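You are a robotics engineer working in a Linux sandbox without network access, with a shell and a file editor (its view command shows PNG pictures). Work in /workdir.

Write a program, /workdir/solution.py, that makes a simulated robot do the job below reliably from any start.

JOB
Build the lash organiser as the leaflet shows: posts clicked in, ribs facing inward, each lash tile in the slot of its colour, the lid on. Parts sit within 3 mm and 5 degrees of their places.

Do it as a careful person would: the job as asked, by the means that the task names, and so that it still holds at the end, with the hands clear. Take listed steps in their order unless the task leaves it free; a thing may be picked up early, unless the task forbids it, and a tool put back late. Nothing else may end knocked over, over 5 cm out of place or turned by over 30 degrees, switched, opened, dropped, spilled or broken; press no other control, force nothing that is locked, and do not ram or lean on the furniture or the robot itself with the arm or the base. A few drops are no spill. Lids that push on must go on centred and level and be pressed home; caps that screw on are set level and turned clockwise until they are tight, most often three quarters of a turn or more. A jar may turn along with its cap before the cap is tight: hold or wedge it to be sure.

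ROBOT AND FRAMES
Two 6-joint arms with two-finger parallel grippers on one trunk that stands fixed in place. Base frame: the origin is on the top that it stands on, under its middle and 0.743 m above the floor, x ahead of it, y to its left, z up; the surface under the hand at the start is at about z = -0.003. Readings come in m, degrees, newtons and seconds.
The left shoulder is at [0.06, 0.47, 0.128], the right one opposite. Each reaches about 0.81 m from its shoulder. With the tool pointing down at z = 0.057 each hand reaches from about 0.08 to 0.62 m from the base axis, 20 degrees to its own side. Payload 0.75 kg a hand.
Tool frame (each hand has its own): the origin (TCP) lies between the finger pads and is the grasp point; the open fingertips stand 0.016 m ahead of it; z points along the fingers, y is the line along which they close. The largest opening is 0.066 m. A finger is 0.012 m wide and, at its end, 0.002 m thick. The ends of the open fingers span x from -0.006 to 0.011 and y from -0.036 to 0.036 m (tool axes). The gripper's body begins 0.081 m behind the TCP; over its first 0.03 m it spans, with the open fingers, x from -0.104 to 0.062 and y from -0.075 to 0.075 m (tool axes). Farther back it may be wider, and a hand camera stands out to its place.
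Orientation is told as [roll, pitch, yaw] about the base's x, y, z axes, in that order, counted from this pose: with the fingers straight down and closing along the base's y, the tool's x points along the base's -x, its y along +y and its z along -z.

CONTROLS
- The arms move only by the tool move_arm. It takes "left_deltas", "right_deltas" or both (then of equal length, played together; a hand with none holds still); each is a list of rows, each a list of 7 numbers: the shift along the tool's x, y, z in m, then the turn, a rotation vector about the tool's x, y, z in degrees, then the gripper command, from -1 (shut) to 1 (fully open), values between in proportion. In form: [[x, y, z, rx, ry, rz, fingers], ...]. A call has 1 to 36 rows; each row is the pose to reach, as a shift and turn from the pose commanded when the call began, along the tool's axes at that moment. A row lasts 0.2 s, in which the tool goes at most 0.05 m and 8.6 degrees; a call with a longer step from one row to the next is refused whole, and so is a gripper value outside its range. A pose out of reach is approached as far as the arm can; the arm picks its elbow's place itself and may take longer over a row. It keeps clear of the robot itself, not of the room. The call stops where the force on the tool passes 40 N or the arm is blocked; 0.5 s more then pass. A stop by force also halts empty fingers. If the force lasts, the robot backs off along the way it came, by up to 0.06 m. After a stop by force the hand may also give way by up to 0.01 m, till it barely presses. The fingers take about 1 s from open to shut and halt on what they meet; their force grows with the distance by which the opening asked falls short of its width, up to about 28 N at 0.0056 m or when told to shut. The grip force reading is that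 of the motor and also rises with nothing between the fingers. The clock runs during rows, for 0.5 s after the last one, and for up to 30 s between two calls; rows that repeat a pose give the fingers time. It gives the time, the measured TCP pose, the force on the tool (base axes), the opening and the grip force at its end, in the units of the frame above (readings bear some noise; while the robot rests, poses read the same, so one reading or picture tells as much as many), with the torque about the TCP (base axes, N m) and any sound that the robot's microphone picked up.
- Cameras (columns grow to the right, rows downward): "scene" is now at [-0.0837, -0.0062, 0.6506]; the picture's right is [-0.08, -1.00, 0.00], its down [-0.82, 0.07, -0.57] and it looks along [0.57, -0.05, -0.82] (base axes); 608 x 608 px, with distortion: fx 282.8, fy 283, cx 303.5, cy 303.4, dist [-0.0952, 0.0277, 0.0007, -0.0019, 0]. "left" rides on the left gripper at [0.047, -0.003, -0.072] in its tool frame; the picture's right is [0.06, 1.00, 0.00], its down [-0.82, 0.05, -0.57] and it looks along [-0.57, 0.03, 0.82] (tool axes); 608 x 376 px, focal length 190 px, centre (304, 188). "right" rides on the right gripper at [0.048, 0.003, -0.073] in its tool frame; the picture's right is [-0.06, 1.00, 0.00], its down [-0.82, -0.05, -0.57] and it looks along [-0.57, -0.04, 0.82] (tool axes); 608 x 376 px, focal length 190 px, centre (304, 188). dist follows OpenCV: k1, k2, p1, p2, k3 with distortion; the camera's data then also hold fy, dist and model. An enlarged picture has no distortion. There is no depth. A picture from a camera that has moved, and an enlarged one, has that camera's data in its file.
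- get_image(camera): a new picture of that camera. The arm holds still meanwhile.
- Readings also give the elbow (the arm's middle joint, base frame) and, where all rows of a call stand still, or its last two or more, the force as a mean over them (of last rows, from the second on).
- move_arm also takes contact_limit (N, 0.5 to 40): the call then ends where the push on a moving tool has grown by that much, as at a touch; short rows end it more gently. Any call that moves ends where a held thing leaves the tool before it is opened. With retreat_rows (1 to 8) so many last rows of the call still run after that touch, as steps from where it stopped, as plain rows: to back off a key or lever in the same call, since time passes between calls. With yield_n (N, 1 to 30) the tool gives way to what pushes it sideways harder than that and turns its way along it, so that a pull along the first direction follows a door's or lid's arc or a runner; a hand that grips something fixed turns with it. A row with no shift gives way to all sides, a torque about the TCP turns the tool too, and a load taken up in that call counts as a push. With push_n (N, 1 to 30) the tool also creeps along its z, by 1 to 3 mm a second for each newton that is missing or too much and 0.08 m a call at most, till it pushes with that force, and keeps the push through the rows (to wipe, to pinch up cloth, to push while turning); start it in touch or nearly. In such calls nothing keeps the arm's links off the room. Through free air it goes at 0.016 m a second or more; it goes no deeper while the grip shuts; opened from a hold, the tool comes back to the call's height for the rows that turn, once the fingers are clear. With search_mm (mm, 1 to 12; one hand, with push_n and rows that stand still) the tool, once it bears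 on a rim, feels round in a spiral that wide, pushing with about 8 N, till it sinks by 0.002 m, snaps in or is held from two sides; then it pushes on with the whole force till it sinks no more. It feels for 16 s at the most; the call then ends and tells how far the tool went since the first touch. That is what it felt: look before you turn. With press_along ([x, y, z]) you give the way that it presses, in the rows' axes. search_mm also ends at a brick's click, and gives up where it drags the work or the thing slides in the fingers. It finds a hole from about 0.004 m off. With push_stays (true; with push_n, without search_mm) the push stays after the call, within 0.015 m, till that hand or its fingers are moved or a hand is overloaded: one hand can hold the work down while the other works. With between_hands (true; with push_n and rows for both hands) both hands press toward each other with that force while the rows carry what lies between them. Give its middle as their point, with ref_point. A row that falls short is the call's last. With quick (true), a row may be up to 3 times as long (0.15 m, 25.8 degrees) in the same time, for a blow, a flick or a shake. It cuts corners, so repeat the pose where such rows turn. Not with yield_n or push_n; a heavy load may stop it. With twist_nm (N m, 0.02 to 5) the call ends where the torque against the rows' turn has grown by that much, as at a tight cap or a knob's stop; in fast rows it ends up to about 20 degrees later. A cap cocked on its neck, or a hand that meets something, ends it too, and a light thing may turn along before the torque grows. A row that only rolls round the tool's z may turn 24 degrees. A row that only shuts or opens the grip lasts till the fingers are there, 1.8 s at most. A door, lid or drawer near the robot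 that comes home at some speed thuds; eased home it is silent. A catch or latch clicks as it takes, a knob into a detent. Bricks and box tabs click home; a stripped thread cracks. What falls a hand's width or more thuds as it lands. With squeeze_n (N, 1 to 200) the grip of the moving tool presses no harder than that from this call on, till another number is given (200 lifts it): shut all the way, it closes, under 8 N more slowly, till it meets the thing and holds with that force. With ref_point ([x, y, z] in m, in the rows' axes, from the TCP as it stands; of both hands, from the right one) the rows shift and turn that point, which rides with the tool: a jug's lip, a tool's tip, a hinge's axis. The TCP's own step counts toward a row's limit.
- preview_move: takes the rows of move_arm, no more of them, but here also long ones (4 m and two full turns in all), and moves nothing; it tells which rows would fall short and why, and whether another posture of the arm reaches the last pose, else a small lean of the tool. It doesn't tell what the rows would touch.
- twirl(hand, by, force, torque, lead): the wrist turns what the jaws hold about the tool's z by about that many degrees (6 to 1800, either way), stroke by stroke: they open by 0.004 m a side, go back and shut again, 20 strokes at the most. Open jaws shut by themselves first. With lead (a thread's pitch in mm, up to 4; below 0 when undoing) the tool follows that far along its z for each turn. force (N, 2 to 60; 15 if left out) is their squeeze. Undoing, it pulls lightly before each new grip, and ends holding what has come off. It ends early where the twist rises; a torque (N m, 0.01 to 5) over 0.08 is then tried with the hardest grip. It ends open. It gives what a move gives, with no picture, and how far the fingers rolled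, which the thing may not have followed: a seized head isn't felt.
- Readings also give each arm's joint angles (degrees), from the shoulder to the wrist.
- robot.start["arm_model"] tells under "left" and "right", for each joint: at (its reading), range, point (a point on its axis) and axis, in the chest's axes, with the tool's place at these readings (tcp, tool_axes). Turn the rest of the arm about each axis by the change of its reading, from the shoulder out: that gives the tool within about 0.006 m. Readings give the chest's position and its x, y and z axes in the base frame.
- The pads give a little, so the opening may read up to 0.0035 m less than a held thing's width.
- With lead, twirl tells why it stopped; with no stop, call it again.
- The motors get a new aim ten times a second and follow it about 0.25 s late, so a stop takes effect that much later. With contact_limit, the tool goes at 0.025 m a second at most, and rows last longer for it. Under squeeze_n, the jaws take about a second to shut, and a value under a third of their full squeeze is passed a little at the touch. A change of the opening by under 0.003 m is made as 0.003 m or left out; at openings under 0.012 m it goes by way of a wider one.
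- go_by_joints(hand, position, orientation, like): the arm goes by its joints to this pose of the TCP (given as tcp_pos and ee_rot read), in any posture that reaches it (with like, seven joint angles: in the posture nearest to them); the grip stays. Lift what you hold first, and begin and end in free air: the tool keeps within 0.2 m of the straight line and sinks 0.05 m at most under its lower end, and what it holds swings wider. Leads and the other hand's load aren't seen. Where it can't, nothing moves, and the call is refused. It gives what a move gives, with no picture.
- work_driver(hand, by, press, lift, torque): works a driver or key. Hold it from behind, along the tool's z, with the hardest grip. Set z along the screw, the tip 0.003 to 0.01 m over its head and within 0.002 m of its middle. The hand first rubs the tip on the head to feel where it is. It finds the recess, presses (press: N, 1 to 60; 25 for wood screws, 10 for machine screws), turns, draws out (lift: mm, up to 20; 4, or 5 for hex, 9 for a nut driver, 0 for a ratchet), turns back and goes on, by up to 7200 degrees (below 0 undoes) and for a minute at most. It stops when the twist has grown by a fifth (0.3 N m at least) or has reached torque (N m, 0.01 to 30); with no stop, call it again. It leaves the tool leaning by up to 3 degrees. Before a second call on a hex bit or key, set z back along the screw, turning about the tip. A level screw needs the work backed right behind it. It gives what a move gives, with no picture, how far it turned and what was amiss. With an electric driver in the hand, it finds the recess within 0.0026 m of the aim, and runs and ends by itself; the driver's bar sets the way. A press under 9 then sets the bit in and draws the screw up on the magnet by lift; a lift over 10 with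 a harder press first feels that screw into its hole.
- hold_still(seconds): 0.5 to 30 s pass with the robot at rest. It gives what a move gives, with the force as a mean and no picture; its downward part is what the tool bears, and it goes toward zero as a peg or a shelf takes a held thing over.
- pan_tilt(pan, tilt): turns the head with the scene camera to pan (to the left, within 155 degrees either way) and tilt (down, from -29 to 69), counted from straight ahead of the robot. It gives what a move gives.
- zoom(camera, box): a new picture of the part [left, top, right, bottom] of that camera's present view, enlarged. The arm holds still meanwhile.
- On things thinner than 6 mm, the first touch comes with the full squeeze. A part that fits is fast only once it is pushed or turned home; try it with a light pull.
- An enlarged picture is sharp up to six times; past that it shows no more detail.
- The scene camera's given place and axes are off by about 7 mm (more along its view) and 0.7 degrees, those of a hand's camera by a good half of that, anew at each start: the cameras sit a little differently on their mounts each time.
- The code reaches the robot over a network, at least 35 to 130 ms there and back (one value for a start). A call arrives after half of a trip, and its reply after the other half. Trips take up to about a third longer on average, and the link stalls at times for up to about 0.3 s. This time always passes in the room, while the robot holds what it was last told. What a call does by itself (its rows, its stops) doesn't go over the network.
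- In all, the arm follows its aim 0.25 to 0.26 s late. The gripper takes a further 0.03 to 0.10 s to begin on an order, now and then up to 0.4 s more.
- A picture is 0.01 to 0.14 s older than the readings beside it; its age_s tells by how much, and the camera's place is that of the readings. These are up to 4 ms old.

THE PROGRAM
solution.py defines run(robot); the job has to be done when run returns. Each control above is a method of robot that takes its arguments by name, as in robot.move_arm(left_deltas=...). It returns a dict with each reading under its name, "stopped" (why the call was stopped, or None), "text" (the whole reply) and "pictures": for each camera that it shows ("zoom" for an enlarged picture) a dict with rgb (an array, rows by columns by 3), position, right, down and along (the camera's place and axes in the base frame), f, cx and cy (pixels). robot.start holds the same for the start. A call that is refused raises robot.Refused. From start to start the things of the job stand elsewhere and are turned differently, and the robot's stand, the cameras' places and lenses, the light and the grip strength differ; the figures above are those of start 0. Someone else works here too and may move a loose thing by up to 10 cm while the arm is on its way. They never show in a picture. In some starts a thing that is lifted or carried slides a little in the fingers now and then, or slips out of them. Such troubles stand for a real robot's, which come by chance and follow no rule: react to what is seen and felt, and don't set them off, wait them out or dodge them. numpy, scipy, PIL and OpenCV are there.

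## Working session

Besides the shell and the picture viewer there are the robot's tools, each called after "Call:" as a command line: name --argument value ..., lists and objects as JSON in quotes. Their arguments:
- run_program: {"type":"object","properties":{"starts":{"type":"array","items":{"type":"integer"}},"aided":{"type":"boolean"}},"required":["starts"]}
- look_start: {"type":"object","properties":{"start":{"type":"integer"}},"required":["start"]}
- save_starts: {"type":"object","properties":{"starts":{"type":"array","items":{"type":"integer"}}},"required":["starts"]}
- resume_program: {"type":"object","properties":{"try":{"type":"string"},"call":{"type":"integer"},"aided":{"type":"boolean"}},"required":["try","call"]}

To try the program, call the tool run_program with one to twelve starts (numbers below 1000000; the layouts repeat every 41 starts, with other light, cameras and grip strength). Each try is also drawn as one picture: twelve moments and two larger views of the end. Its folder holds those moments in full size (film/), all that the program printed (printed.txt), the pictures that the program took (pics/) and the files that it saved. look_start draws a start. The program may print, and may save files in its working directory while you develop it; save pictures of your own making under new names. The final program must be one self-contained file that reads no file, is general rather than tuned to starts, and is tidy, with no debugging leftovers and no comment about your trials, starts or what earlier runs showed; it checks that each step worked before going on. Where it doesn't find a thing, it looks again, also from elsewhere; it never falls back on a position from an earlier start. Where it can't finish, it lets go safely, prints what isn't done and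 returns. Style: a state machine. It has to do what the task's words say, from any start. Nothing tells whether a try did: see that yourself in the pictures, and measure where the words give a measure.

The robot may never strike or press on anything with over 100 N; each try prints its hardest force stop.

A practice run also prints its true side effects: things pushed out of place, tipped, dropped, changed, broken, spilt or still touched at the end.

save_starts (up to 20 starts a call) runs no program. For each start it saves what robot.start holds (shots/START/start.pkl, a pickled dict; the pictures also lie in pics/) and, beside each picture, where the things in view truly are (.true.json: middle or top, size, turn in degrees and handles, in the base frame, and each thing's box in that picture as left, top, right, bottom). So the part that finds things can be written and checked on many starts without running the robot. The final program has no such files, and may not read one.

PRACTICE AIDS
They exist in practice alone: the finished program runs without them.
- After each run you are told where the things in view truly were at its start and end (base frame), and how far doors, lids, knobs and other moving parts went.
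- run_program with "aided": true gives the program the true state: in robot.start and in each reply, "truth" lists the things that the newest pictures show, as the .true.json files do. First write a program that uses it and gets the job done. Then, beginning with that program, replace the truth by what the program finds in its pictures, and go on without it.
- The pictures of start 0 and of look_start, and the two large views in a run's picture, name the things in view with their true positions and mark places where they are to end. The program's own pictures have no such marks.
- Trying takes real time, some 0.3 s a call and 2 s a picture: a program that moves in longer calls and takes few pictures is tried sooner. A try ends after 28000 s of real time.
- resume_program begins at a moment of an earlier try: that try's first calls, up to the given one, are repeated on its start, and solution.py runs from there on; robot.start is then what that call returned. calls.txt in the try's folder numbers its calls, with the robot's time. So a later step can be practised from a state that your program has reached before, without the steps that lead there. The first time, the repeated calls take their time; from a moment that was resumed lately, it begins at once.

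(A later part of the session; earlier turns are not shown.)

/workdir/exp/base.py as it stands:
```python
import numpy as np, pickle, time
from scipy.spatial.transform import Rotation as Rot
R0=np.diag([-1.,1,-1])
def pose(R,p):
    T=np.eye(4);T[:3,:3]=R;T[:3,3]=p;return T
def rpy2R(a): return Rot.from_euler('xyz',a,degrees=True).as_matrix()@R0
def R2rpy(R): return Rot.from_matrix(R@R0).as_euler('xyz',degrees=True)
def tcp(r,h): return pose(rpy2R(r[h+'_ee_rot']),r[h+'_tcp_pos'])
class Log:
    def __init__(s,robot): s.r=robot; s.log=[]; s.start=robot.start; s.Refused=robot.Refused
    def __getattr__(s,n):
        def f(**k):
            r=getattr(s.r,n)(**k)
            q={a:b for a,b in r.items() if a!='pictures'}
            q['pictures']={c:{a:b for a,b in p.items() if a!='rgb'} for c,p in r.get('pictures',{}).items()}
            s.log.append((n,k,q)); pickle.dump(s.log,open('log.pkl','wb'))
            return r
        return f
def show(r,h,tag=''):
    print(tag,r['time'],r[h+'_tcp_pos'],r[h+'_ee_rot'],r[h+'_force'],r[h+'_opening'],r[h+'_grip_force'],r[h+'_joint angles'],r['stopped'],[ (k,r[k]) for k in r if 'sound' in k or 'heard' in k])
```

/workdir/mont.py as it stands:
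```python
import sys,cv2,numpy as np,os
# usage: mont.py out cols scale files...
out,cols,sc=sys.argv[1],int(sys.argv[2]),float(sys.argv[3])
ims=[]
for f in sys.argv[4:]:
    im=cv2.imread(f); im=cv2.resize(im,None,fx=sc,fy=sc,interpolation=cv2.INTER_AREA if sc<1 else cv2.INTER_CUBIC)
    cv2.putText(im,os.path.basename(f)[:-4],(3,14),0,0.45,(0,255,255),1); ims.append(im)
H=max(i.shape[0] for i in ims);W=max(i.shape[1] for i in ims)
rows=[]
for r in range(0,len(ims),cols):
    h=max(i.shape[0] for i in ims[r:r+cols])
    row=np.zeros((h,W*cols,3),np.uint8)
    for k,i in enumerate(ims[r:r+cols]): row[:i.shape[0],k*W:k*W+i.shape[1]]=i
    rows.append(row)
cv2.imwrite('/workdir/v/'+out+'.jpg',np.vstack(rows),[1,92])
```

```bash
cd /workdir; D=$(ls -d runs/* | tail -1); cat $D/printed.txt | grep -v '^left_\|^right_\|^chest' | cut -c1-170| sed 's/None \[\]//; s/0.0661 0.. //; s/, / /g'; ls $D $D/pics | grep -v json | tr '\n' ' ' | cut -c1-600; python3 mont.py a 3 1 $(ls $D/pics/*.png | tail -n 11)
```

```text
 3.6 [0.3089 0.0246 0.14] [1.5 0.8 -0.5] [-7.0 13.7 -4.7] [60.8 33.8 0.0 57.2 0.0 90.8 60.3] 
0 1 4.5 [0.3093 0.0234 0.1405] [1.3 0.7 -0.2] [-6.2 12.1 -2.6] [60.8 33.9 0.0 56.8 0.0 90.8 60.6] 
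0 1 5.3 [0.3096 0.023 0.1404] [1.2 0.6 -0.1] [-0.4 3.2 0.2] [60.8 33.9 0.0 56.8 0.0 90.7 60.7] 
0 1 6.0 [0.3092 0.0228 0.1403] [1.2 0.6 0.0] [-1.9 6.9 -1.1] [60.9 33.9 0.0 56.8 0.0 90.7 60.8] 
0 1 6.8 [0.3088 0.0222 0.1405] [1.1 0.6 0.0] [5.0 -7.4 3.0] [61.0 33.9 0.0 56.9 0.0 90.6 60.9] 
0 1 7.6 [0.308 0.0218 0.1401] [1.1 0.6 0.0] [3.7 -5.6 3.0] [61.0 33.9 0.0 57.0 0.0 90.4 61.0] 
0 1 8.4 [0.3073 0.0212 0.1399] [1.1 0.6 0.0] [1.6 -3.3 2.6] [61.2 33.9 0.0 57.0 0.0 90.4 61.1] 
0 -1 9.2 [0.307 0.0211 0.1399] [1.1 0.6 0.0] [1.5 -2.7 2.2] [61.2 33.9 0.0 57.0 0.0 90.4 61.1] 
0 -1 9.9 [0.307 0.0211 0.1399] [1.1 0.6 0.0] [0.2 -1.1 1.3] [61.2 33.9 0.0 57.0 0.0 90.4 61.1] 
0 -1 10.7 [0.307 0.0211 0.1399] [1.1 0.6 0.0] [2.7 -4.7 2.6] [61.2 33.9 0.0 57.0 0.0 90.4 61.1] 
0 -1 11.5 [0.307 0.0211 0.1399] [1.1 0.6 0.0] [-0.3 1.7 -0.4] [61.2 33.9 0.0 57.0 0.0 90.4 61.1] 
0 -1 12.3 [0.3068 0.0214 0.1399] [1.2 0.6 0.0] [-3.1 5.7 -1.3] [61.2 33.9 0.0 56.9 0.0 90.5 61.1] 
0 -1 13.1 [0.3064 0.0215 0.1403] [1.3 0.7 0.0] [-8.9 14.1 -4.2] [61.2 34.0 0.0 56.8 0.0 90.8 61.1] 
1 1 13.8 [0.3064 0.0214 0.1403] [1.3 0.7 0.0] [-5.0 8.5 -2.8] [61.2 34.0 0.0 56.8 0.0 90.8 61.1] 
1 1 14.6 [0.3066 0.0214 0.1403] [1.3 0.7 -0.1] [-0.6 -0.6 0.8] [61.2 34.0 0.0 56.8 0.0 90.7 61.1] 
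1 1 15.4 [0.3069 0.0212 0.1391] [1.2 0.6 -0.1] [4.4 -9.2 3.6] [61.2 33.9 0.0 57.0 0.0 90.5 61.1] 
1 1 16.3 [0.307 0.0233 0.1353] [1.6 0.8 -0.1] [6.3 -12.8 3.2] [61.1 33.9 0.0 57.7 0.0 90.2 60.9] 
1 1 17.1 [0.3072 0.0241 0.134] [1.7 0.9 -0.1] [7.8 -14.6 3.2] [61.0 33.9 0.0 58.0 0.0 90.1 60.9] 
1 1 17.8 [0.3065 0.0253 0.1316] [1.9 1.0 -0.1] [9.1 -16.6 0.7] [61.0 33.8 0.0 58.6 0.0 89.8 60.9] 
1 -1 18.6 [0.3066 0.0256 0.1317] [2.0 1.0 -0.1] [0.1 -2.2 -2.3] [61.0 33.9 0.0 58.6 0.0 89.8 60.8] 
1 -1 19.4 [0.3067 0.0258 0.1316] [2.1 1.1 -0.1] [-2.5 3.7 -4.2] [61.0 33.9 0.0 58.6 0.0 90.0 60.8] 
1 -1 20.2 [0.307 0.0251 0.1339] [1.9 1.0 -0.1] [-4.5 8.3 -4.2] [61.0 33.9 0.0 58.1 0.0 90.2 60.8] 
1 -1 20.9 [0.3075 0.0245 0.136] [1.7 0.9 -0.1] [-6.6 11.3 -3.8] [61.0 33.9 0.0 57.7 0.0 90.4 60.8] 
1 -1 21.7 [0.3075 0.0243 0.1369] [1.7 0.9 -0.1] [-6.7 11.2 -3.1] [61.0 33.9 0.0 57.6 0.0 90.5 60.8] 
1 -1 22.5 [0.3084 0.0227 0.1392] [1.3 0.7 -0.1] [-8.1 15.2 -4.2] [61.0 34.0 0.0 57.0 0.0 90.6 60.8] 
2 1 23.3 [0.3085 0.0225 0.1393] [1.3 0.7 -0.1] [-7.7 15.2 -4.2] [61.0 34.0 0.0 56.9 0.0 90.6 60.8] 
2 1 24.1 [0.3085 0.0225 0.1393] [1.3 0.7 -0.1] [-6.6 11.3 -0.9] [61.0 34.0 0.0 56.9 0.0 90.6 60.8] 
2 1 24.8 [0.3088 0.0221 0.1391] [1.1 0.6 -0.1] [-3.4 5.9 -0.3] [61.0 34.0 0.0 56.9 0.0 90.4 60.8] 
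2 1 25.6 [0.3095 0.0203 0.1392] [0.7 0.4 -0.1] [1.0 -3.1 4.7] [61.0 34.0 0.0 56.9 0.0 90.0 60.8] 
2 1 26.4 [0.3096 0.0203 0.1392] [0.7 0.4 -0.1] [2.6 -3.3 4.2] [61.0 34.0 0.0 56.9 0.0 89.9 60.8] 
2 1 27.2 [0.3097 0.0201 0.1387] [0.7 0.3 -0.1] [1.8 -2.6 3.6] [61.0 34.0 0.0 57.0 0.0 89.8 60.8] 
2 -1 28.0 [0.3097 0.02 0.1387] [0.7 0.3 -0.1] [-1.6 1.8 2.3] [61.0 34.0 0.0 57.0 0.0 89.8 60.8] 
2 -1 28.9 [0.3094 0.0205 0.1387] [0.8 0.4 -0.1] [-2.2 5.0 0.3] [61.0 34.0 0.0 57.0 0.0 89.9 60.8] 
2 -1 29.7 [0.3093 0.0208 0.1387] [0.9 0.4 -0.1] [-0.7 1.9 0.7] [61.0 34.0 0.0 57.0 0.0 90.0 60.8] 
2 -1 30.4 [0.3091 0.0214 0.1386] [1.0 0.5 -0.1] [-0.7 1.9 1.2] [61.0 34.0 0.0 57.0 0.0 90.2 60.8] 
2 -1 31.2 [0.3088 0.0219 0.1389] [1.2 0.6 -0.1] [-2.3 6.0 -1.2] [61.0 34.0 0.0 57.0 0.0 90.4 60.8] 
2 -1 32.0 [0.3085 0.0225 0.1388] [1.4 0.7 -0.1] [-6.0 8.9 -2.4] [61.0 34.0 0.0 57.0 0.0 90.6 60.8] 
3 1 32.8 [0.3087 0.022 0.1388] [1.2 0.6 -0.1] [-2.6 4.2 -0.8] [61.0 34.0 0.0 57.0 0.0 90.4 60.8] 
3 1 33.6 [0.3089 0.0209 0.1352] [0.8 0.5 -0.1] [7.0 -11.8 1.2] [61.0 34.0 0.0 57.7 0.1 89.3 60.8] 
3 1 34.4 [0.3073 0.0196 0.1351] [0.4 1.0 -0.1] [5.0 -12.5 2.9] [61.0 34.0 0.0 57.7 0.7 89.2 60.8] 
3 1 35.2 [0.3065 0.0196 0.1317] [0.3 1.2 -0.1] [7.1 -13.8 1.3] [61.0 33.9 0.0 58.5 0.9 88.5 60.8] 
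3 1 36.0 [0.3065 0.0196 0.1317] [0.3 1.2 -0.1] [3.2 -9.1 0.3] [61.0 33.9 0.0 58.5 0.9 88.5 60.8] 
3 1 36.8 [0.3076 0.0201 0.1309] [-0.3 0.9 -0.1] [7.0 -16.3 1.6] [60.8 33.3 0.0 59.7 0.9 87.3 60.7] 
3 -1 37.6 [0.3066 0.0216 0.131] [0.2 1.1 -0.1] [-0.8 0.0 -3.8] [60.8 33.3 0.0 59.7 0.9 87.8 60.7] 
3 -1 38.3 [0.3065 0.0219 0.1315] [0.3 1.2 -0.1] [-3.6 5.8 -6.6] [60.8 33.3 0.0 59.6 0.9 88.0 60.7] 
3 -1 39.1 [0.3075 0.0226 0.1348] [0.5 0.9 -0.1] [-4.4 7.7 -4.9] [60.8 33.3 0.0 58.9 0.6 88.6 60.7] 
3 -1 39.9 [0.3077 0.0225 0.1377] [0.4 0.9 -0.1] [0.3 1.1 0.3] [60.8 33.3 0.0 58.3 0.6 89.2 60.7] 
3 -1 40.7 [0.3077 0.0235 0.1392] [0.8 0.8 -0.1] [-6.6 13.2 -3.6] [60.8 33.3 0.0 58.1 0.4 89.7 60.7] 
3 -1 41.5 [0.309 0.0235 0.1404] [1.0 0.7 -0.1] [-8.2 15.0 -3.8] [60.8 33.6 0.0 57.4 0.1 90.3 60.7] 
4 1 42.2 [0.3088 0.0239 0.1407] [1.3 0.9 -0.1] [-7.5 15.2 -4.2] [60.8 33.8 0.0 57.0 0.2 90.9 60.7] 
4 1 43.0 [0.307 0.0217 0.1398] [1.2 1.5 -0.1] [-9.3 15.3 -3.3] [60.8 34.2 0.0 56.4 0.8 91.2 60.7] 
4 1 43.9 [0.3069 0.0212 0.1398] [1.4 1.8 -0.1] [-9.2 14.5 -4.0] [60.8 34.6 0.0 55.6 0.9 91.9 60.7] 
4 1 44.7 [0.3061 0.0206 0.1399] [1.3 2.1 -0.1] [-6.9 9.9 -2.2] [60.8 34.6 0.0 55.6 1.2 91.9 60.7] 
4 1 45.5 [0.3065 0.0216 0.1399] [1.2 2.8 -0.1] [-8.9 15.0 -4.7] [60.5 34.7 0.0 55.5 1.9 92.2 60.3] 
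4 1 46.2 [0.3065 0.0215 0.14] [1.2 2.8 -0.1] [-9.3 14.7 -4.2] [60.5 34.7 0.0 55.5 1.9 92.2 60.3] 
4 -1 47.0 [0.3065 0.0215 0.14] [1.2 2.8 -0.1] [-8.6 14.9 -4.1] [60.5 34.7 0.0 55.5 1.9 92.2 60.3] 
4 -1 47.8 [0.307 0.0221 0.14] [1.4 2.7 -0.1] [-9.3 13.9 -3.8] [60.5 34.8 0.0 55.4 1.7 92.4 60.3] 
4 -1 48.6 [0.309 0.0203 0.1398] [0.8 2.0 -0.1] [3.3 -5.5 3.2] [60.5 34.8 0.0 55.4 1.4 91.6 60.3] 
4 -1 49.4 [0.3099 0.0206 0.1385] [1.0 1.8 -0.1] [3.4 -5.5 2.2] [60.5 34.8 0.0 55.6 1.2 91.3 60.3] 
4 -1 50.2 [0.3121 0.0213 0.1373] [1.1 1.1 -0.1] [6.5 -9.1 3.3] [60.5 34.8 0.0 55.8 0.4 90.9 60.3] 
4 -1 51.0 [0.3122 0.0213 0.1372] [1.2 1.1 -0.1] [6.3 -9.5 3.0] [60.5 34.8 0.0 55.8 0.4 90.9 60.3] 
5 1 51.8 [0.3124 0.0215 0.1372] [1.3 0.9 -0.1] [5.5 -8.6 2.0] [60.5 34.8 0.0 55.8 0.2 90.9 60.3] 
5 1 52.6 [0.3129 0.0216 0.1374] [1.4 0.7 -0.2] [5.2 -7.8 2.6] [60.6 34.8 0.0 55.8 0.0 90.9 60.3] 
5 1 53.3 [0.3128 0.0217 0.1343] [1.4 0.7 -0.6] [8.0 -12.7 2.5] [60.6 34.8 0.0 56.5 0.0 90.3 60.0] 
5 1 54.1 [0.3128 0.0219 0.134] [1.4 0.8 -0.9] [8.1 -13.3 4.2] [60.6 34.8 0.0 56.5 0.0 90.3 59.6] 
5 1 54.9 [0.3124 0.0225 0.1342] [1.5 0.9 -1.2] [3.2 -2.9 -2.1] [60.6 34.8 0.0 56.5 0.0 90.5 59.4] 
5 1 55.7 [0.3122 0.023 0.1339] [1.7 1.0 -1.6] [1.5 -2.5 -1.6] [60.6 34.8 0.0 56.5 0.0 90.7 58.9] 
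5 -1 56.5 [0.3121 0.0231 0.1339] [1.8 1.0 -1.7] [1.4 -2.0 -0.8] [60.6 34.8 0.0 56.5 0.0 90.7 58.9] 
5 -1 57.3 [0.311 0.0237 0.1342] [2.0 1.1 -1.6] [-2.6 6.3 -4.1] [60.6 34.8 0.0 56.5 0.0 91.0 59.0] 
5 -1 58.0 [0.312 0.0225 0.1337] [1.6 0.8 -1.1] [9.0 -13.1 2.7] [60.6 34.8 0.0 56.5 0.0 90.5 59.5] 
5 -1 58.8 [0.3116 0.0228 0.1338] [1.7 0.9 -1.0] [1.9 -1.6 -1.6] [60.7 34.8 0.0 56.5 -0.1 90.6 59.6] 
5 -1 59.6 [0.3111 0.0232 0.1338] [2.0 1.0 -0.5] [-1.8 5.2 -3.8] [60.7 34.8 0.0 56.5 -0.1 90.9 60.1] 
5 -1 60.4 [0.3108 0.0227 0.1338] [1.8 1.1 -0.2] [2.4 -2.3 -0.4] [60.7 34.8 0.0 56.5 0.1 90.8 60.4] 
time: 60.4
left joints allow a turn about the tool's z of: [230.0 -110.0]
head pan tilt: [-4.6 55.2] dict_keys(['stopped' 'text' 'time' 'left_tcp_pos' 'left_ee_rot' 'left_force' 'left_torque' 'left_opening' 'left_grip_force' 'left_jo
hold 62.0 [0.311 0.0228 0.134] [1.8 1.1 -0.2] [-0.6 3.1 -3.1] [60.7 34.8 0.0 56.5 0.1 90.8 60.4] 
hold 63.5 [0.311 0.0228 0.134] [1.8 1.1 -0.2] [-0.8 3.3 -3.2] [60.7 34.8 0.0 56.5 0.1 90.8 60.4] 
hold 65.1 [0.311 0.0228 0.134] [1.8 1.1 -0.2] [-1.0 3.6 -3.4] [60.7 34.8 0.0 56.5 0.1 90.8 60.4] 
g 1 65.9 [0.311 0.0228 0.134] [1.8 1.1 -0.2] [-1.5 3.8 -2.7] [60.7 34.8 0.0 56.5 0.1 90.8 60.4] 
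g 0 67.2 [0.3107 0.0232 0.136] [1.9 1.2 -0.2] [-5.9 10.7 -4.8] 0.0329 0.1 [60.7 34.8 0.0 56.1 0.1 91.3 60.4] 
g -0.7 68.5 [0.312 0.0212 0.135] [1.3 0.8 -0.2] [7.1 -11.9 3.1] 0.0101 0.0 [60.7 34.8 0.0 56.3 0.0 90.5 60.4] 
g -1 69.7 [0.3119 0.0214 0.1346] [1.4 0.8 -0.2] [7.8 -12.5 2.6] 0.0 21.9 [60.7 34.8 0.0 56.4 0.0 90.5 60.4] 
 73.9 [0.3118 0.0227 0.1346] [-0.8 1.7 -89.4] [0.6 -1.5 -1.7] 0.0659 0.0 [60.7 34.8 0.0 56.4 -0.1 90.8 -28.7] 
runs/004_start0: calls.txt film film.png log.pkl pics printed.txt solution.py  runs/004_start0/pics: 000_left.png 000_right.png 000_scene.png 003_left.png 004_scene.png 092_left.png 093_zoom.png 095_left.png 096_zoom.png 098_left.png 099_zoom.png 101_left.png 102_zoom.png 103_zoom.png 107_left.png 108_zoom.png 
```

View /workdir/v/a.jpg

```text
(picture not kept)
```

```bash
cd /workdir; cat > exp/kin.py <<'E'
SH={'left':np.array([0.06,0.47,0.128]),'right':np.array([0.06,-0.47,0.128])}
SG={'left':-1,'right':1}
L1,A1,L2,L3=0.30585,np.radians(11.23),0.3,0.1997
def rz(a): c,s=np.cos(a),np.sin(a); return np.array([[c,-s,0],[s,c,0],[0,0,1.]])
def ry(a): c,s=np.cos(a),np.sin(a); return np.array([[c,0,s],[0,1.,0],[-s,0,c]])
def rx(a): c,s=np.cos(a),np.sin(a); return np.array([[1.,0,0],[0,c,-s],[0,s,c]])
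def q6(r,h):
    q=np.radians(r[h+'_joint angles']); q=q[[0,1,3,4,5,6]]; q[[0,3,5]]*=SG[h]; return q
def fk(q,h):
    R1=rz(q[0]); p1=SH[h]
    p2=p1+R1@ry(q[1]+A1)@[0,0,L1]
    R3=R1@ry(q[1]+q[2]); p3=p2+R3@[0,0,L2]
    R4=R3@rz(q[3]); R5=R4@ry(q[4]); R6=R5@rz(q[5]); p=p3+R6@[0,0,L3]
    ax=[R1[:,2],R1[:,1],R1[:,1],R3[:,2],R4[:,1],R5[:,2]]; pt=[p1,p1,p2,p3,p3,p3]
    J=np.array([np.r_[np.cross(a,p-o),a] for a,o in zip(ax,pt)]).T
    return pose(R6,p),J,p2
def diff(A,B): return np.r_[A[:3,3]-B[:3,3],Rot.from_matrix(A[:3,:3]@B[:3,:3].T).as_rotvec()]
def ikn(T,q,h):
    q=q.copy()
    for i in range(20):
        F,J,_=fk(q,h); q+=np.linalg.solve(J.T@J+1e-8*np.eye(6),J.T@diff(T,F))
    return q
def qfine(r,h):
    from scipy.optimize import least_squares
    q0=q6(r,h); T=tcp(r,h)
    def f(q):
        F,J,e=fk(q,h); d=diff(F,T)
        return np.r_[np.degrees(q-q0)/0.03,d[:3]/1e-4,np.degrees(d[3:])/0.03,(e-r[h+'_elbow'])/1e-4]
    return least_squares(f,q0).x
E
cat exp/base.py exp/kin.py - > exp/an1.py <<'E'
np.set_printoptions(precision=2,suppress=True,linewidth=200,sign=' ',floatmode='fixed')
log=pickle.load(open('runs/004_start0/log.pkl','rb'))
h='left'
r=log[0][2]
for hh in SH: print(diff(fk(q6(r,hh),hh)[0],tcp(r,hh))*1000)
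E=[];TT=[]
for n,k,r in log[1:]:
    if n=='go_by_joints': C=pose(rpy2R(k['orientation']),k['position'])
    elif n=='move_arm':
        d=k['left_deltas'][-1]; C=C@pose(Rot.from_rotvec(d[3:6],degrees=True).as_matrix(),d[:3])
    elif n!='hold_still': continue
    q=qfine(r,h); qc=ikn(C,q,h); J=fk(q,h)[1]
    tau=-J.T@np.r_[r[h+'_force'],r[h+'_torque']]
    print(np.degrees(q),np.degrees(qc-q),tau)
E
python3 exp/an1.py
```

```text
[ 0.01 -0.18 -0.26 -0.02  0.56  0.13]
[-0.10 -0.12  0.35 -0.44 -0.27 -0.42]
[-60.85  33.78  57.13   0.05  90.80 -60.32] [-0.10 -0.39 -1.28 -0.05 -0.04 -0.63] [-0.14 -2.32 -4.63 -0.08 -3.15 -0.15]
[-60.81  33.88  56.81  -0.00  90.79 -60.60] [-0.23 -0.63 -0.74  0.00 -0.12 -0.44] [-0.11 -1.08 -3.45 -0.16 -2.62 -0.14]
[-60.81  33.89  56.81   0.01  90.67 -60.70] [-0.33 -0.76 -0.51 -0.01 -0.09 -0.44] [-0.46 -0.02 -0.70 -0.27 -0.75 -0.16]
[-60.90  33.86  56.85   0.04  90.65 -60.85] [-0.34 -0.86 -0.34 -0.04 -0.16 -0.39] [-0.73 -0.37 -1.64 -0.34 -1.28 -0.14]
[-60.96  33.84  56.88   0.02  90.54 -60.93] [-0.38 -0.96 -0.15 -0.02 -0.14 -0.41] [-0.26  1.29  2.56 -0.12  1.63 -0.14]
[-61.05  33.87  56.94   0.01  90.43 -61.02] [-0.38 -1.13  0.00 -0.01 -0.12 -0.41] [-0.13  1.39  2.18 -0.07  1.25 -0.14]
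[-61.17  33.87  56.96   0.02  90.39 -61.13] [-0.36 -1.25  0.19 -0.02 -0.18 -0.40] [ 0.24  1.30  1.53  0.05  0.73 -0.14]
[-61.19  33.87  56.97   0.01  90.40 -61.14] [-0.24 -1.12 -0.02 -0.01 -0.09 -0.29] [ 0.09  1.17  1.36  0.00  0.68 -0.10]
[-61.19  33.87  56.97   0.01  90.40 -61.14] [-0.14 -1.00 -0.24 -0.01 -0.00 -0.19] [ 0.27  0.73  0.68  0.05  0.28 -0.09]
[-61.19  33.87  56.97   0.01  90.40 -61.14] [-0.05 -0.87 -0.45 -0.01  0.09 -0.10] [-0.05  1.26  1.87 -0.03  1.07  0.00]
[-61.19  33.87  56.97   0.01  90.40 -61.14] [ 0.05 -0.75 -0.67 -0.01  0.18  0.00] [-0.30 -0.07 -0.33 -0.10 -0.20  0.01]
[-61.20  33.89  56.93   0.03  90.52 -61.15] [ 0.16 -0.63 -0.85 -0.03  0.15  0.10] [-0.06 -0.44 -1.56 -0.05 -1.14  0.04]
[-61.18  33.94  56.77  -0.03  90.78 -61.13] [ 0.23 -0.56 -0.91  0.03 -0.02  0.19] [ 0.42 -1.80 -4.48  0.19 -3.16  0.09]
[-61.18  33.94  56.76  -0.03  90.77 -61.14] [ 0.29 -0.79 -0.51  0.03 -0.18  0.24] [ 0.01 -1.33 -2.85  0.03 -1.97  0.14]
[-61.17  33.94  56.78  -0.02  90.72 -61.08] [ 0.34 -1.02 -0.13  0.02 -0.29  0.25] [ 0.30  0.25  0.13  0.17 -0.11  0.12]
[-61.17  33.93  56.98   0.00  90.44 -61.08] [ 0.38 -1.24  0.06 -0.00 -0.17  0.30] [ 0.18  1.59  3.00  0.15  1.87  0.12]
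[-61.07  33.93  57.72   0.03  90.17 -60.93] [ 0.34 -1.47 -0.29 -0.03 -0.06  0.20] [ 0.24  1.40  3.78  0.14  2.70  0.11]
[-61.01  33.92  57.99   0.02  90.05 -60.90] [ 0.34 -1.68 -0.18 -0.02 -0.10  0.23] [ 0.01  1.43  4.30  0.05  3.18  0.12]
[-61.00  33.82  58.63   0.02  89.76 -60.89] [ 0.38 -1.80 -0.43 -0.02  0.03  0.28] [-0.08  0.16  4.10 -0.01  3.64  0.13]
[-60.99  33.83  58.62   0.04  89.81 -60.83] [ 0.31 -1.59 -0.81 -0.04  0.14  0.16] [ 0.37 -1.04 -0.12  0.18  0.55  0.13]
[-60.97  33.85  58.59   0.03  89.95 -60.82] [ 0.24 -1.38 -1.16 -0.03  0.16  0.10] [ 0.06 -2.00 -2.05  0.06 -0.74  0.14]
[-60.97  33.85  58.13   0.03  90.18 -60.83] [ 0.19 -1.16 -1.09 -0.03  0.09  0.05] [-0.13 -1.93 -3.05  0.01 -1.70  0.08]
[-60.96  33.85  57.73   0.03  90.37 -60.82] [ 0.12 -0.93 -1.08 -0.03  0.06 -0.01] [ 0.08 -1.72 -3.73  0.05 -2.48  0.06]
[-60.97  33.84  57.60   0.02  90.49 -60.83] [ 0.08 -0.69 -1.34 -0.02  0.11 -0.06] [ 0.19 -1.39 -3.53  0.09 -2.51  0.02]
[-60.98  33.95  56.97   0.03  90.59 -60.84] [ 0.04 -0.57 -1.11 -0.03  0.18 -0.11] [-0.15 -1.85 -4.65 -0.10 -3.31  0.00]
[-60.98  34.01  56.86   0.03  90.62 -60.84] [ 0.04 -0.62 -0.81 -0.03 -0.05 -0.11] [-0.33 -1.84 -4.60 -0.10 -3.26 -0.00]
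[-60.98  34.01  56.86   0.03  90.62 -60.84] [ 0.04 -0.63 -0.62 -0.03 -0.24 -0.11] [ 0.12 -0.40 -3.02  0.07 -2.69  0.03]
[-60.97  33.95  56.95   0.02  90.39 -60.83] [ 0.02 -0.57 -0.51 -0.02 -0.20 -0.11] [ 0.06 -0.22 -1.62  0.06 -1.50 -0.00]
[-60.99  33.96  56.91   0.00  89.94 -60.84] [ 0.04 -0.58 -0.28 -0.00  0.05 -0.10] [ 0.36  2.27  1.94  0.14  0.51 -0.04]
[-60.98  33.95  56.93   0.01  89.89 -60.84] [ 0.03 -0.57 -0.11 -0.01 -0.09 -0.11] [-0.32  1.99  1.97 -0.14  0.69 -0.03]
[-60.99  33.96  57.01   0.04  89.77 -60.84] [ 0.04 -0.58 -0.00 -0.04 -0.15 -0.10] [-0.07  1.70  1.59 -0.03  0.50 -0.09]
[-60.99  33.96  57.01   0.04  89.76 -60.85] [ 0.05 -0.58 -0.19 -0.04  0.04 -0.10] [ 0.25  1.27  0.26  0.14 -0.41  0.02]
[-60.99  33.95  57.02   0.03  89.89 -60.84] [ 0.04 -0.58 -0.39 -0.03  0.11 -0.10] [-0.27  0.32 -0.91 -0.10 -0.98  0.01]
[-60.99  33.95  57.02   0.05  89.98 -60.84] [ 0.05 -0.58 -0.58 -0.05  0.20 -0.10] [-0.17  0.49 -0.09 -0.08 -0.29  0.01]
[-60.98  33.96  57.02   0.04  90.15 -60.84] [ 0.03 -0.58 -0.78 -0.04  0.23 -0.11] [-0.10  0.74  0.05 -0.03 -0.30 -0.06]
[-60.98  33.95  57.00   0.04  90.36 -60.84] [ 0.04 -0.57 -0.95 -0.04  0.20 -0.11] [-0.49 -0.45 -1.56 -0.18 -1.17  0.03]
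[-60.99  34.03  56.93   0.05  90.59 -60.84] [ 0.04 -0.64 -1.07 -0.05  0.17 -0.11] [ 0.47 -1.00 -2.78  0.19 -2.01 -0.00]
[-61.00  33.97  56.99   0.05  90.38 -60.85] [ 0.13 -0.91 -0.58 -0.24 -0.20 -0.03] [ 0.16 -0.48 -1.37  0.06 -1.10 -0.04]
[-61.00  33.96  57.70  -0.05  89.30 -60.85] [ 0.20 -1.22 -0.74 -0.34  0.30  0.05] [-0.24  0.45  3.14 -0.12  2.66  0.03]
[-60.99  33.96  57.71  -0.66  89.19 -60.84] [ 0.27 -1.54 -0.20  0.08 -0.17  0.12] [ 0.72  1.30  3.55  0.26  2.56  0.12]
[-60.96  33.85  58.53  -0.90  88.47 -60.81] [ 0.31 -1.74 -0.49  0.12 -0.02  0.18] [ 0.07  0.57  3.64  0.05  3.06  0.13]
[-60.96  33.85  58.53  -0.90  88.47 -60.81] [ 0.39 -2.05  0.05 -0.08 -0.59  0.27] [ 0.68  0.15  2.14  0.27  1.93  0.12]
[-60.79  33.30  59.65  -0.94  87.25 -60.67] [ 0.30 -1.81 -0.54 -0.24  0.06  0.22] [ 0.81  0.66  4.16  0.29  3.41  0.08]
[-60.81  33.30  59.65  -0.92  87.77 -60.68] [ 0.25 -1.50 -1.07 -0.07  0.11  0.14] [ 0.31 -1.85 -1.12  0.10  0.03  0.05]
[-60.80  33.30  59.55  -0.93  87.97 -60.68] [ 0.16 -1.19 -1.50  0.15  0.48  0.05] [ 0.08 -3.26 -3.33  0.05 -1.25  0.10]
[-60.79  33.30  58.91  -0.60  88.63 -60.69] [ 0.08 -0.88 -1.41  0.01  0.39 -0.03] [ 0.05 -2.36 -3.24  0.04 -1.67  0.01]
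[-60.78  33.31  58.32  -0.62  89.19 -60.68] [-0.01 -0.57 -1.36  0.22  0.41 -0.11] [-0.43  0.04 -0.20 -0.15 -0.28  0.02]
[-60.80  33.30  58.08  -0.39  89.70 -60.70] [-0.07 -0.24 -1.67  0.19  0.47 -0.17] [-0.32 -1.54 -3.99 -0.07 -2.80 -0.01]
[-60.81  33.57  57.38  -0.11  90.28 -60.70] [-0.13 -0.19 -1.52  0.11  0.48 -0.24] [-0.00 -1.65 -4.54  0.05 -3.32 -0.07]
[-60.83  33.79  56.95  -0.14  90.86 -60.71] [ 0.02 -0.22 -1.41 -0.21  0.23 -0.11] [-0.40 -1.82 -4.58 -0.24 -3.25 -0.03]
[-60.84  34.17  56.44  -0.77  91.15 -60.72] [ 0.17 -0.42 -1.21  0.07  0.26  0.03] [ 0.29 -1.40 -4.52  0.05 -3.47  0.10]
[-60.84  34.65  55.62  -0.89  91.85 -60.71] [ 0.30 -0.72 -0.70 -0.15 -0.12  0.15] [ 0.46 -1.71 -4.49  0.09 -3.26  0.09]
[-60.83  34.66  55.61  -1.19  91.87 -60.71] [ 0.43 -0.54 -1.00 -0.20  0.20  0.27] [ 0.54 -1.05 -3.13  0.19 -2.45  0.12]
[-60.48  34.70  55.54  -1.86  92.15 -60.34] [ 0.21 -0.39 -1.25  0.13  0.24  0.01] [ 0.16 -2.09 -4.77 -0.02 -3.33  0.13]
[-60.48  34.69  55.53  -1.87  92.15 -60.34] [ 0.34 -0.20 -1.56 -0.22  0.57  0.13] [ 0.39 -1.85 -4.63  0.05 -3.34  0.16]
[-60.48  34.69  55.53  -1.87  92.15 -60.34] [ 0.21 -0.39 -1.24  0.13  0.24  0.01] [ 0.05 -1.78 -4.54 -0.05 -3.28  0.13]
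[-60.50  34.83  55.34  -1.65  92.38 -60.35] [ 0.09 -0.71 -0.74  0.26 -0.31 -0.10] [ 0.64 -1.65 -4.36  0.29 -3.20  0.08]
[-60.51  34.82  55.36  -1.36  91.57 -60.36] [-0.03 -0.89 -0.44  0.31  0.17 -0.21] [-0.18  1.44  2.09  0.06  1.13  0.06]
[-60.50  34.84  55.59  -1.12  91.32 -60.35] [-0.17 -1.09 -0.35  0.42  0.09 -0.34] [-0.11  0.97  1.86 -0.00  1.18 -0.04]
[-60.52  34.83  55.81  -0.40  90.91 -60.36] [-0.29 -1.26 -0.26  0.05  0.18 -0.46] [-0.50  1.51  3.14 -0.14  2.12 -0.12]
[-60.52  34.84  55.81  -0.37  90.92 -60.36] [-0.42 -1.46  0.05  0.37 -0.16 -0.59] [-0.34  1.33  3.08 -0.08  2.14 -0.09]
[-60.56  34.84  55.81  -0.18  90.93 -60.37] [-0.39 -1.45  0.04  0.18 -0.17 -0.17] [-0.17  0.97  2.69 -0.03  2.05 -0.13]
[-60.59  34.83  55.79   0.04  90.92 -60.34] [-0.35 -1.45  0.06 -0.04 -0.16  0.20] [-0.42  1.30  2.71 -0.06  1.90  0.06]
[-60.60  34.81  56.44   0.05  90.31 -60.00] [-0.34 -1.43 -0.58 -0.05  0.45  0.25] [-0.50  1.10  3.73 -0.16  2.89  0.12]
[-60.58  34.82  56.47   0.02  90.32 -59.64] [-0.36 -1.44 -0.61 -0.02  0.44  0.29] [-0.36  1.95  4.33 -0.09  2.96  0.09]
[-60.59  34.81  56.46   0.01  90.51 -59.39] [-0.36 -1.42 -0.60 -0.01  0.25  0.44] [-0.84 -1.00  0.33 -0.25  0.94  0.14]
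[-60.58  34.83  56.47   0.02  90.69 -58.93] [-0.37 -1.45 -0.61 -0.02  0.07  0.39] [-0.18 -0.74  0.23 -0.03  0.69  0.14]
[-60.60  34.83  56.48   0.05  90.72 -58.89] [-0.35 -1.45 -0.62 -0.05  0.04 -0.05] [-0.24 -0.32  0.37 -0.03  0.60  0.12]
[-60.64  34.81  56.46   0.03  91.02 -59.01] [-0.30 -1.43 -0.60 -0.03 -0.26 -0.33] [-0.28 -1.94 -2.48 -0.17 -1.20 -0.14]
[-60.63  34.83  56.50   0.05  90.51 -59.51] [-0.32 -1.44 -0.65 -0.05  0.25 -0.24] [-0.61  1.23  4.00 -0.23  3.08 -0.12]
[-60.66  34.82  56.50   0.08  90.63 -59.63] [-0.28 -1.44 -0.65 -0.08  0.13 -0.52] [-0.37 -0.77  0.07 -0.19  0.54 -0.08]
[-60.69  34.84  56.48   0.09  90.90 -60.13] [-0.26 -1.45 -0.62 -0.09 -0.14 -0.41] [-0.39 -1.81 -2.13 -0.20 -0.95 -0.11]
[-60.67  34.84  56.48  -0.10  90.80 -60.43] [-0.27 -1.45 -0.62  0.10 -0.04 -0.52] [-0.35 -0.29  0.48 -0.27  0.57 -0.15]
[-60.66  34.83  56.47  -0.09  90.81 -60.42] [-0.29 -1.44 -0.61  0.09 -0.05 -0.53] [-0.41 -1.56 -1.52 -0.28 -0.57 -0.10]
[-60.66  34.83  56.47  -0.09  90.81 -60.42] [-0.29 -1.44 -0.61  0.09 -0.05 -0.53] [-0.34 -1.58 -1.57 -0.24 -0.59 -0.13]
[-60.66  34.83  56.47  -0.09  90.81 -60.42] [-0.29 -1.44 -0.61  0.09 -0.05 -0.53] [-0.37 -1.68 -1.70 -0.26 -0.66 -0.09]
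[-60.66  34.83  56.47  -0.09  90.81 -60.42] [-0.29 -1.44 -0.61  0.09 -0.05 -0.53] [-0.16 -1.31 -1.58 -0.13 -0.74 -0.12]
[-60.66  34.83  56.09  -0.11  91.33 -60.42] [-0.29 -1.44 -0.23  0.11 -0.56 -0.53] [ 0.04 -2.24 -3.78 -0.01 -2.28 -0.09]
[-60.66  34.83  56.26  -0.04  90.48 -60.43] [-0.28 -1.44 -0.40  0.04  0.28 -0.52] [-0.07  1.36  3.62  0.01  2.61 -0.12]
[-60.67  34.82  56.34  -0.02  90.47 -60.43] [-0.28 -1.44 -0.48  0.02  0.29 -0.52] [-0.23  1.15  3.70 -0.11  2.83 -0.12]
[-60.65  34.82  56.36   0.11  90.50 -60.42] [-0.30 -1.43 -0.50 -0.11  0.26 -0.53] [-0.40 -0.24 -0.29 -0.09 -0.07  0.01]
[-60.66  34.82  56.35   0.11  90.77  28.71] [-0.28 -1.43 -0.49 -0.11 -0.01  0.34] [-0.00 -0.87 -0.15  0.08  0.35  0.11]
```

```bash
cd /workdir; cat exp/base.py - > solution.py <<'E'
def run(robot):
    robot=Log(robot)
    robot.go_by_joints(hand='right',position=[0.25,-0.55,0.3],orientation=[0,0,0])
    r=robot.go_by_joints(hand='left',position=[0.50,0.47,0.13],orientation=[0,0,0])
    def mv(rows,**k): return robot.move_arm(left_deltas=[list(map(float,x)) for x in rows],**k)
    for k in range(3): mv([[0]*6+[1]]*3)
    for k in range(10): mv([[0]*5+[0.3*(-1)**k,1]])
    for k in range(10): mv([[0]*5+[0.3*(-1)**k,1]]*6)
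    for k in range(10): mv([[0]*5+[0.3*(-1)**k,1]],contact_limit=30)
    for k in range(12): mv([[0,0,0.003*i*(-1)**k,0,0,0,1] for i in range(1,11)])
    for k in range(12): mv([[0,0,0.015*i*(-1)**k,0,0,0,1] for i in range(1,3)])
    for k in range(12): mv([[0,0,0.003*i*(-1)**k,0,0,0,1] for i in range(1,11)],contact_limit=30)
    for k in range(12): mv([[0,0,0.003*min(i,10)*(-1)**k,0,0,0,1] for i in range(1,16)])
E
sed -i "s/runs\/004_start0\/log.pkl'/'+__import__('sys').argv[1]+'\/log.pkl'/; s/print(np.degrees(q),np.degrees(qc-q),tau)/print(fk(q,h)[0][:3,3]*1000,np.degrees(qc-q),r[h+'_force'],r['time'])/" exp/an1.py
```

```text
(no output)
```

Call:
run_program --starts '[0]' --aided true

```text
start 0: the program ran to its end; ended at 157 s after 83 calls; force stops 0; side effects: none; picture: runs/005_start0/film.png
truly, at the start (base frame, m): organiser foot middle [0.358, -0.02, 0.01], turned -12.0 degrees; ribbed side panel middle [0.366, -0.345, 0.024], turned -87.0 degrees; end panel middle [0.283, -0.408, 0.024], turned -87.0 degrees; ribbed side panel middle [0.322, -0.347, 0.024], turned -87.0 degrees; end panel middle [0.277, -0.292, 0.024], turned -87.0 degrees; white lash tile middle [0.399, 0.238, 0.035], turned 3.0 degrees; yellow lash tile middle [0.404, 0.166, 0.035], turned 3.0 degrees; orange lash tile middle [0.395, 0.31, 0.035], turned 3.0 degrees; red lash tile middle [0.405, 0.142, 0.035], turned 3.0 degrees; pink lash tile middle [0.398, 0.262, 0.035], turned 3.0 degrees; purple lash tile middle [0.394, 0.334, 0.035], turned 3.0 degrees; blue lash tile middle [0.402, 0.19, 0.035], turned 3.0 degrees; teal lash tile middle [0.397, 0.286, 0.035], turned 3.0 degrees; green lash tile middle [0.401, 0.214, 0.035], turned 3.0 degrees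; organiser lid middle [0.456, -0.339, 0.021], turned -87.0 degrees; corner post middle [0.127, 0.304, 0.006], turned 44.0 degrees
truly, at the end (base frame, m): organiser foot middle [0.358, -0.02, 0.01], turned -12.0 degrees; ribbed side panel middle [0.366, -0.345, 0.024], turned -87.0 degrees; end panel middle [0.283, -0.408, 0.024], turned -87.0 degrees; ribbed side panel middle [0.322, -0.347, 0.024], turned -87.0 degrees; end panel middle [0.277, -0.292, 0.024], turned -87.0 degrees; white lash tile middle [0.399, 0.238, 0.035], turned 3.0 degrees; yellow lash tile middle [0.404, 0.166, 0.035], turned 3.0 degrees; orange lash tile middle [0.395, 0.31, 0.035], turned 3.0 degrees; red lash tile middle [0.405, 0.142, 0.035], turned 3.0 degrees; pink lash tile middle [0.398, 0.262, 0.035], turned 3.0 degrees; purple lash tile middle [0.394, 0.334, 0.035], turned 3.0 degrees; blue lash tile middle [0.402, 0.19, 0.035], turned 3.0 degrees; teal lash tile middle [0.397, 0.286, 0.035], turned 3.0 degrees; green lash tile middle [0.401, 0.214, 0.035], turned 3.0 degrees; organiser lid middle [0.456, -0.339, 0.021], turned -87.0 degrees; corner post middle [0.127, 0.304, 0.006], turned 44.0 degrees
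```

```bash
cd /workdir; D=$(ls -d runs/* | tail -1); python3 exp/an1.py $D
```

```text
[ 0.01 -0.18 -0.26 -0.02  0.56  0.13]
[-0.10 -0.12 -0.05  0.61  1.64  0.49]
[ 499.27  469.33  127.06] [ 0.14 -0.33 -0.08 -0.11 -0.11  0.18] [2.2, -1.2, 3.0] 4.1
[ 499.15  469.11  126.26] [ 0.16 -0.39 -0.15 -0.10 -0.04  0.09] [-0.6, -0.2, 2.6] 5.2
[ 499.15  469.11  126.26] [ 0.16 -0.39 -0.15 -0.10 -0.04  0.09] [-0.5, -0.5, 2.2] 6.4
[ 499.15  469.11  126.26] [ 0.16 -0.39 -0.15 -0.10 -0.04  0.09] [0.5, -0.2, 1.7] 7.6
[ 499.15  469.11  126.26] [ 0.16 -0.39 -0.15 -0.10 -0.04  0.39] [-0.3, -0.9, 3.5] 8.4
[ 499.43  469.26  125.69] [ 0.13 -0.48 -0.12 -0.07 -0.00  0.12] [1.6, 0.1, 3.4] 9.1
[ 499.48  469.22  125.70] [ 0.14 -0.49 -0.11 -0.08  0.00  0.38] [-0.2, 0.2, 2.4] 9.9
[ 499.48  469.22  125.70] [ 0.14 -0.49 -0.11 -0.08  0.00  0.08] [0.7, -1.4, 3.1] 10.7
[ 499.48  469.13  125.70] [ 0.16 -0.49 -0.11 -0.10  0.00  0.39] [0.4, -1.5, 3.2] 11.5
[ 499.48  469.13  125.70] [ 0.16 -0.49 -0.11 -0.10  0.00  0.09] [-1.0, -0.9, 3.0] 12.2
[ 499.48  469.13  125.70] [ 0.16 -0.49 -0.11 -0.10  0.00  0.39] [-0.2, -1.0, 2.1] 13.0
[ 499.48  469.13  125.70] [ 0.16 -0.49 -0.11 -0.10  0.00  0.09] [-0.9, -0.9, 2.8] 13.8
[ 499.48  469.13  125.70] [ 0.16 -0.49 -0.11 -0.10  0.00  0.39] [-0.4, -0.4, 2.0] 14.6
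[ 499.48  469.13  125.70] [ 0.16 -0.49 -0.11 -0.10  0.00  0.09] [-0.2, 0.3, 1.9] 15.3
[ 499.48  469.13  125.70] [ 0.16 -0.49 -0.11 -0.10  0.00  0.39] [-1.1, -0.9, 1.9] 17.1
[ 499.43  469.17  125.69] [ 0.15 -0.48 -0.12 -0.09 -0.00  0.13] [-1.1, -0.6, 3.0] 18.9
[ 499.43  469.17  125.69] [ 0.15 -0.48 -0.12 -0.09 -0.00  0.43] [-0.5, 0.1, 1.6] 20.7
[ 499.43  469.17  125.69] [ 0.15 -0.48 -0.12 -0.09 -0.00  0.13] [-0.1, -0.5, 3.1] 22.4
[ 498.72  469.24  124.82] [ 0.14 -0.48 -0.30 -0.09  0.04  0.43] [4.0, -0.6, 3.0] 24.2
[ 498.72  469.24  124.82] [ 0.14 -0.48 -0.30 -0.09  0.04  0.13] [1.9, 0.3, 3.0] 26.0
[ 498.72  469.24  124.82] [ 0.14 -0.48 -0.30 -0.09  0.04  0.43] [3.7, -0.5, 3.0] 27.8
[ 498.72  469.24  124.82] [ 0.14 -0.48 -0.30 -0.09  0.04  0.13] [1.6, -0.1, 1.9] 29.5
[ 498.53  469.33  124.58] [ 0.12 -0.52 -0.29 -0.08 -0.03  0.42] [-3.8, 0.3, 1.2] 31.3
[ 498.53  469.33  124.58] [ 0.12 -0.52 -0.29 -0.08 -0.03  0.12] [-3.0, -0.3, 1.0] 33.1
[ 498.53  469.33  124.58] [ 0.12 -0.52 -0.29 -0.08 -0.03  0.42] [-2.6, -0.6, 2.4] 33.9
[ 498.53  469.33  124.58] [ 0.12 -0.52 -0.29 -0.08 -0.03  0.12] [-3.1, 0.0, 0.6] 34.6
[ 498.53  469.33  124.58] [ 0.12 -0.52 -0.29 -0.08 -0.03  0.42] [-2.9, 0.2, 2.1] 35.4
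[ 498.53  469.33  124.58] [ 0.12 -0.52 -0.29 -0.08 -0.03  0.12] [-3.6, 0.3, 1.5] 36.2
[ 498.53  469.33  124.58] [ 0.12 -0.52 -0.29 -0.08 -0.03  0.42] [-3.7, -0.6, 1.5] 37.0
[ 498.53  469.33  124.58] [ 0.12 -0.52 -0.29 -0.08 -0.03  0.12] [3.7, -0.6, 3.5] 37.8
[ 498.53  469.33  124.58] [ 0.12 -0.52 -0.29 -0.08 -0.03  0.42] [1.7, -0.6, 3.1] 38.5
[ 498.53  469.33  124.58] [ 0.12 -0.52 -0.29 -0.08 -0.03  0.12] [3.2, -0.5, 3.2] 39.3
[ 498.53  469.33  124.58] [ 0.12 -0.52 -0.29 -0.08 -0.03  0.42] [1.8, -0.1, 3.1] 40.1
[ 498.53  469.33  124.58] [ 0.12 -0.52 -0.29 -0.08 -0.03  0.12] [1.3, -0.3, 3.2] 40.8
[ 499.00  469.44   97.02] [ 0.11 -0.37 -0.03 -0.08 -0.19  0.12] [1.2, -0.5, 3.5] 43.4
[ 494.76  469.26  111.49] [ 0.13 -1.61 -1.24 -0.07  0.25  0.12] [-0.9, 0.7, -6.0] 46.0
[ 499.31  469.57   97.94] [ 0.10 -0.37  0.16 -0.09 -0.38  0.11] [2.0, -1.0, 4.2] 48.6
[ 494.83  469.43  112.04] [ 0.11 -1.62 -1.11 -0.08  0.10  0.11] [0.0, 0.6, -5.6] 51.2
[ 498.89  469.29   97.00] [ 0.12 -0.36 -0.05 -0.07 -0.20  0.12] [1.6, -0.4, 3.2] 53.7
[ 495.05  469.30  112.89] [ 0.12 -1.61 -0.96 -0.06 -0.05  0.12] [-0.7, -0.4, -4.5] 56.3
[ 498.19  469.34   96.57] [ 0.12 -0.28 -0.26 -0.08 -0.10  0.12] [1.1, -1.1, 3.6] 58.9
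[ 494.93  469.38  111.83] [ 0.11 -1.63 -1.14 -0.07  0.17  0.11] [0.0, 0.2, -5.6] 61.5
[ 498.52  469.21   97.06] [ 0.13 -0.33 -0.09 -0.06 -0.25  0.13] [2.2, -0.8, 3.4] 64.0
[ 494.50  469.38  111.10] [ 0.11 -1.61 -1.32 -0.07  0.28  0.11] [-0.5, -0.6, -5.9] 66.6
[ 498.76  469.35   96.35] [ 0.12 -0.38 -0.15 -0.09 -0.08  0.13] [1.9, -1.0, 3.9] 69.2
[ 495.46  469.28  112.21] [ 0.12 -1.71 -0.95 -0.07  0.05  0.12] [0.5, -0.9, -5.4] 71.8
[ 498.69  469.44   97.43] [ 0.11 -0.32 -0.02 -0.08 -0.29  0.12] [1.9, -0.9, 3.7] 72.8
[ 494.65  469.48  110.98] [ 0.10 -1.62 -1.33 -0.07  0.35  0.11] [-0.9, -0.5, -5.7] 73.7
[ 497.96  469.51   97.30] [ 0.10 -0.19 -0.25 -0.08 -0.19  0.11] [1.6, -0.7, 3.9] 74.7
[ 494.37  469.23  110.61] [ 0.13 -1.61 -1.42 -0.06  0.39  0.12] [0.3, -0.5, -5.7] 75.7
[ 499.46  469.36   96.74] [ 0.12 -0.48  0.09 -0.07 -0.22  0.12] [1.6, -0.1, 3.3] 76.8
[ 495.14  469.34  111.55] [ 0.12 -1.66 -1.16 -0.07  0.25  0.12] [-0.9, 0.0, -5.0] 77.7
[ 498.94  469.51   97.34] [ 0.10 -0.35  0.00 -0.08 -0.25  0.11] [1.2, -0.4, 3.9] 78.7
[ 495.75  469.28  110.71] [ 0.12 -1.85 -1.03 -0.07  0.27  0.12] [-0.2, -0.6, -4.6] 79.7
[ 500.87  469.41   96.99] [ 0.11 -0.72  0.51 -0.08 -0.39  0.12] [2.0, -1.4, 4.0] 80.7
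[ 495.79  469.36  112.83] [ 0.12 -1.72 -0.81 -0.07 -0.05  0.12] [-0.7, -0.4, -5.3] 81.6
[ 499.09  469.29   97.24] [ 0.12 -0.39  0.04 -0.07 -0.26  0.12] [1.4, -0.4, 3.2] 82.6
[ 494.99  469.28  112.49] [ 0.12 -1.61 -1.05 -0.07  0.05  0.12] [-1.2, -1.2, -4.5] 83.6
[ 499.02  469.53   97.07] [ 0.10 -0.36 -0.03 -0.08 -0.18  0.11] [1.7, -0.6, 3.0] 86.2
[ 495.04  469.41  112.11] [ 0.11 -1.65 -1.06 -0.08  0.08  0.12] [0.2, -0.9, -6.1] 88.7
[ 499.48  469.41   97.22] [ 0.11 -0.47  0.17 -0.08 -0.33  0.12] [2.4, -1.5, 4.2] 91.3
[ 494.96  469.38  112.44] [ 0.11 -1.61 -1.05 -0.07  0.04  0.11] [-0.1, -0.3, -4.3] 93.9
[ 498.75  469.36   97.74] [ 0.12 -0.30 -0.00 -0.07 -0.31  0.12] [1.8, -0.4, 4.1] 96.4
[ 494.82  469.36  112.56] [ 0.12 -1.60 -1.04 -0.07 -0.01  0.12] [-0.2, 0.2, -6.9] 99.0
[ 499.49  469.44   96.95] [ 0.11 -0.48  0.13 -0.08 -0.26  0.12] [1.5, -0.1, 3.3] 101.6
[ 495.01  469.39  111.89] [ 0.12 -1.64 -1.11 -0.08  0.14  0.12] [0.2, -0.5, -6.5] 104.2
[ 498.77  469.41   96.98] [ 0.11 -0.34 -0.08 -0.08 -0.19  0.12] [2.3, -0.7, 5.1] 106.7
[ 494.64  469.28  111.96] [ 0.12 -1.61 -1.15 -0.07  0.09  0.12] [-0.2, -0.3, -5.4] 109.3
[ 499.13  469.42   96.45] [ 0.11 -0.47  0.01 -0.08 -0.19  0.12] [1.6, 0.1, 3.4] 111.9
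[ 495.76  469.36  111.35] [ 0.12 -1.83 -0.93 -0.07  0.12  0.12] [-1.1, 0.3, -5.7] 114.5
[ 498.57  469.51   96.83] [ 0.10 -0.34 -0.12 -0.08 -0.19  0.11] [1.3, -0.5, 3.7] 118.0
[ 495.00  469.49  112.16] [ 0.10 -1.64 -1.06 -0.08  0.07  0.11] [-0.4, -0.3, -5.8] 121.6
[ 498.89  469.35   97.00] [ 0.12 -0.36 -0.05 -0.09 -0.20  0.13] [1.8, 0.1, 4.6] 125.2
[ 495.22  469.26  112.60] [ 0.13 -1.65 -0.95 -0.07 -0.01  0.12] [-0.3, 0.0, -5.2] 128.8
[ 499.00  469.36   97.02] [ 0.12 -0.37 -0.03 -0.07 -0.19  0.12] [1.6, -0.3, 4.0] 132.4
[ 494.86  469.34  111.12] [ 0.12 -1.66 -1.23 -0.07  0.27  0.12] [-0.5, 0.2, -6.3] 135.9
[ 499.16  469.51   96.24] [ 0.10 -0.47 -0.03 -0.08 -0.13  0.11] [2.0, 0.2, 3.5] 139.5
[ 496.43  469.34  112.20] [ 0.12 -1.85 -0.73 -0.07  0.04  0.12] [2.0, -0.2, -5.3] 143.1
[ 498.99  469.49   96.86] [ 0.10 -0.38 -0.04 -0.09 -0.18  0.11] [2.8, -1.2, 4.2] 146.7
[ 494.55  469.26  112.17] [ 0.13 -1.58 -1.15 -0.07  0.06  0.12] [0.0, -0.5, -5.2] 150.2
[ 498.94  469.26   96.52] [ 0.13 -0.38 -0.11 -0.07 -0.08  0.12] [1.6, 0.3, 4.3] 153.8
[ 495.07  469.26  112.15] [ 0.13 -1.65 -1.05 -0.07  0.07  0.12] [0.0, 0.5, -5.8] 157.4
```

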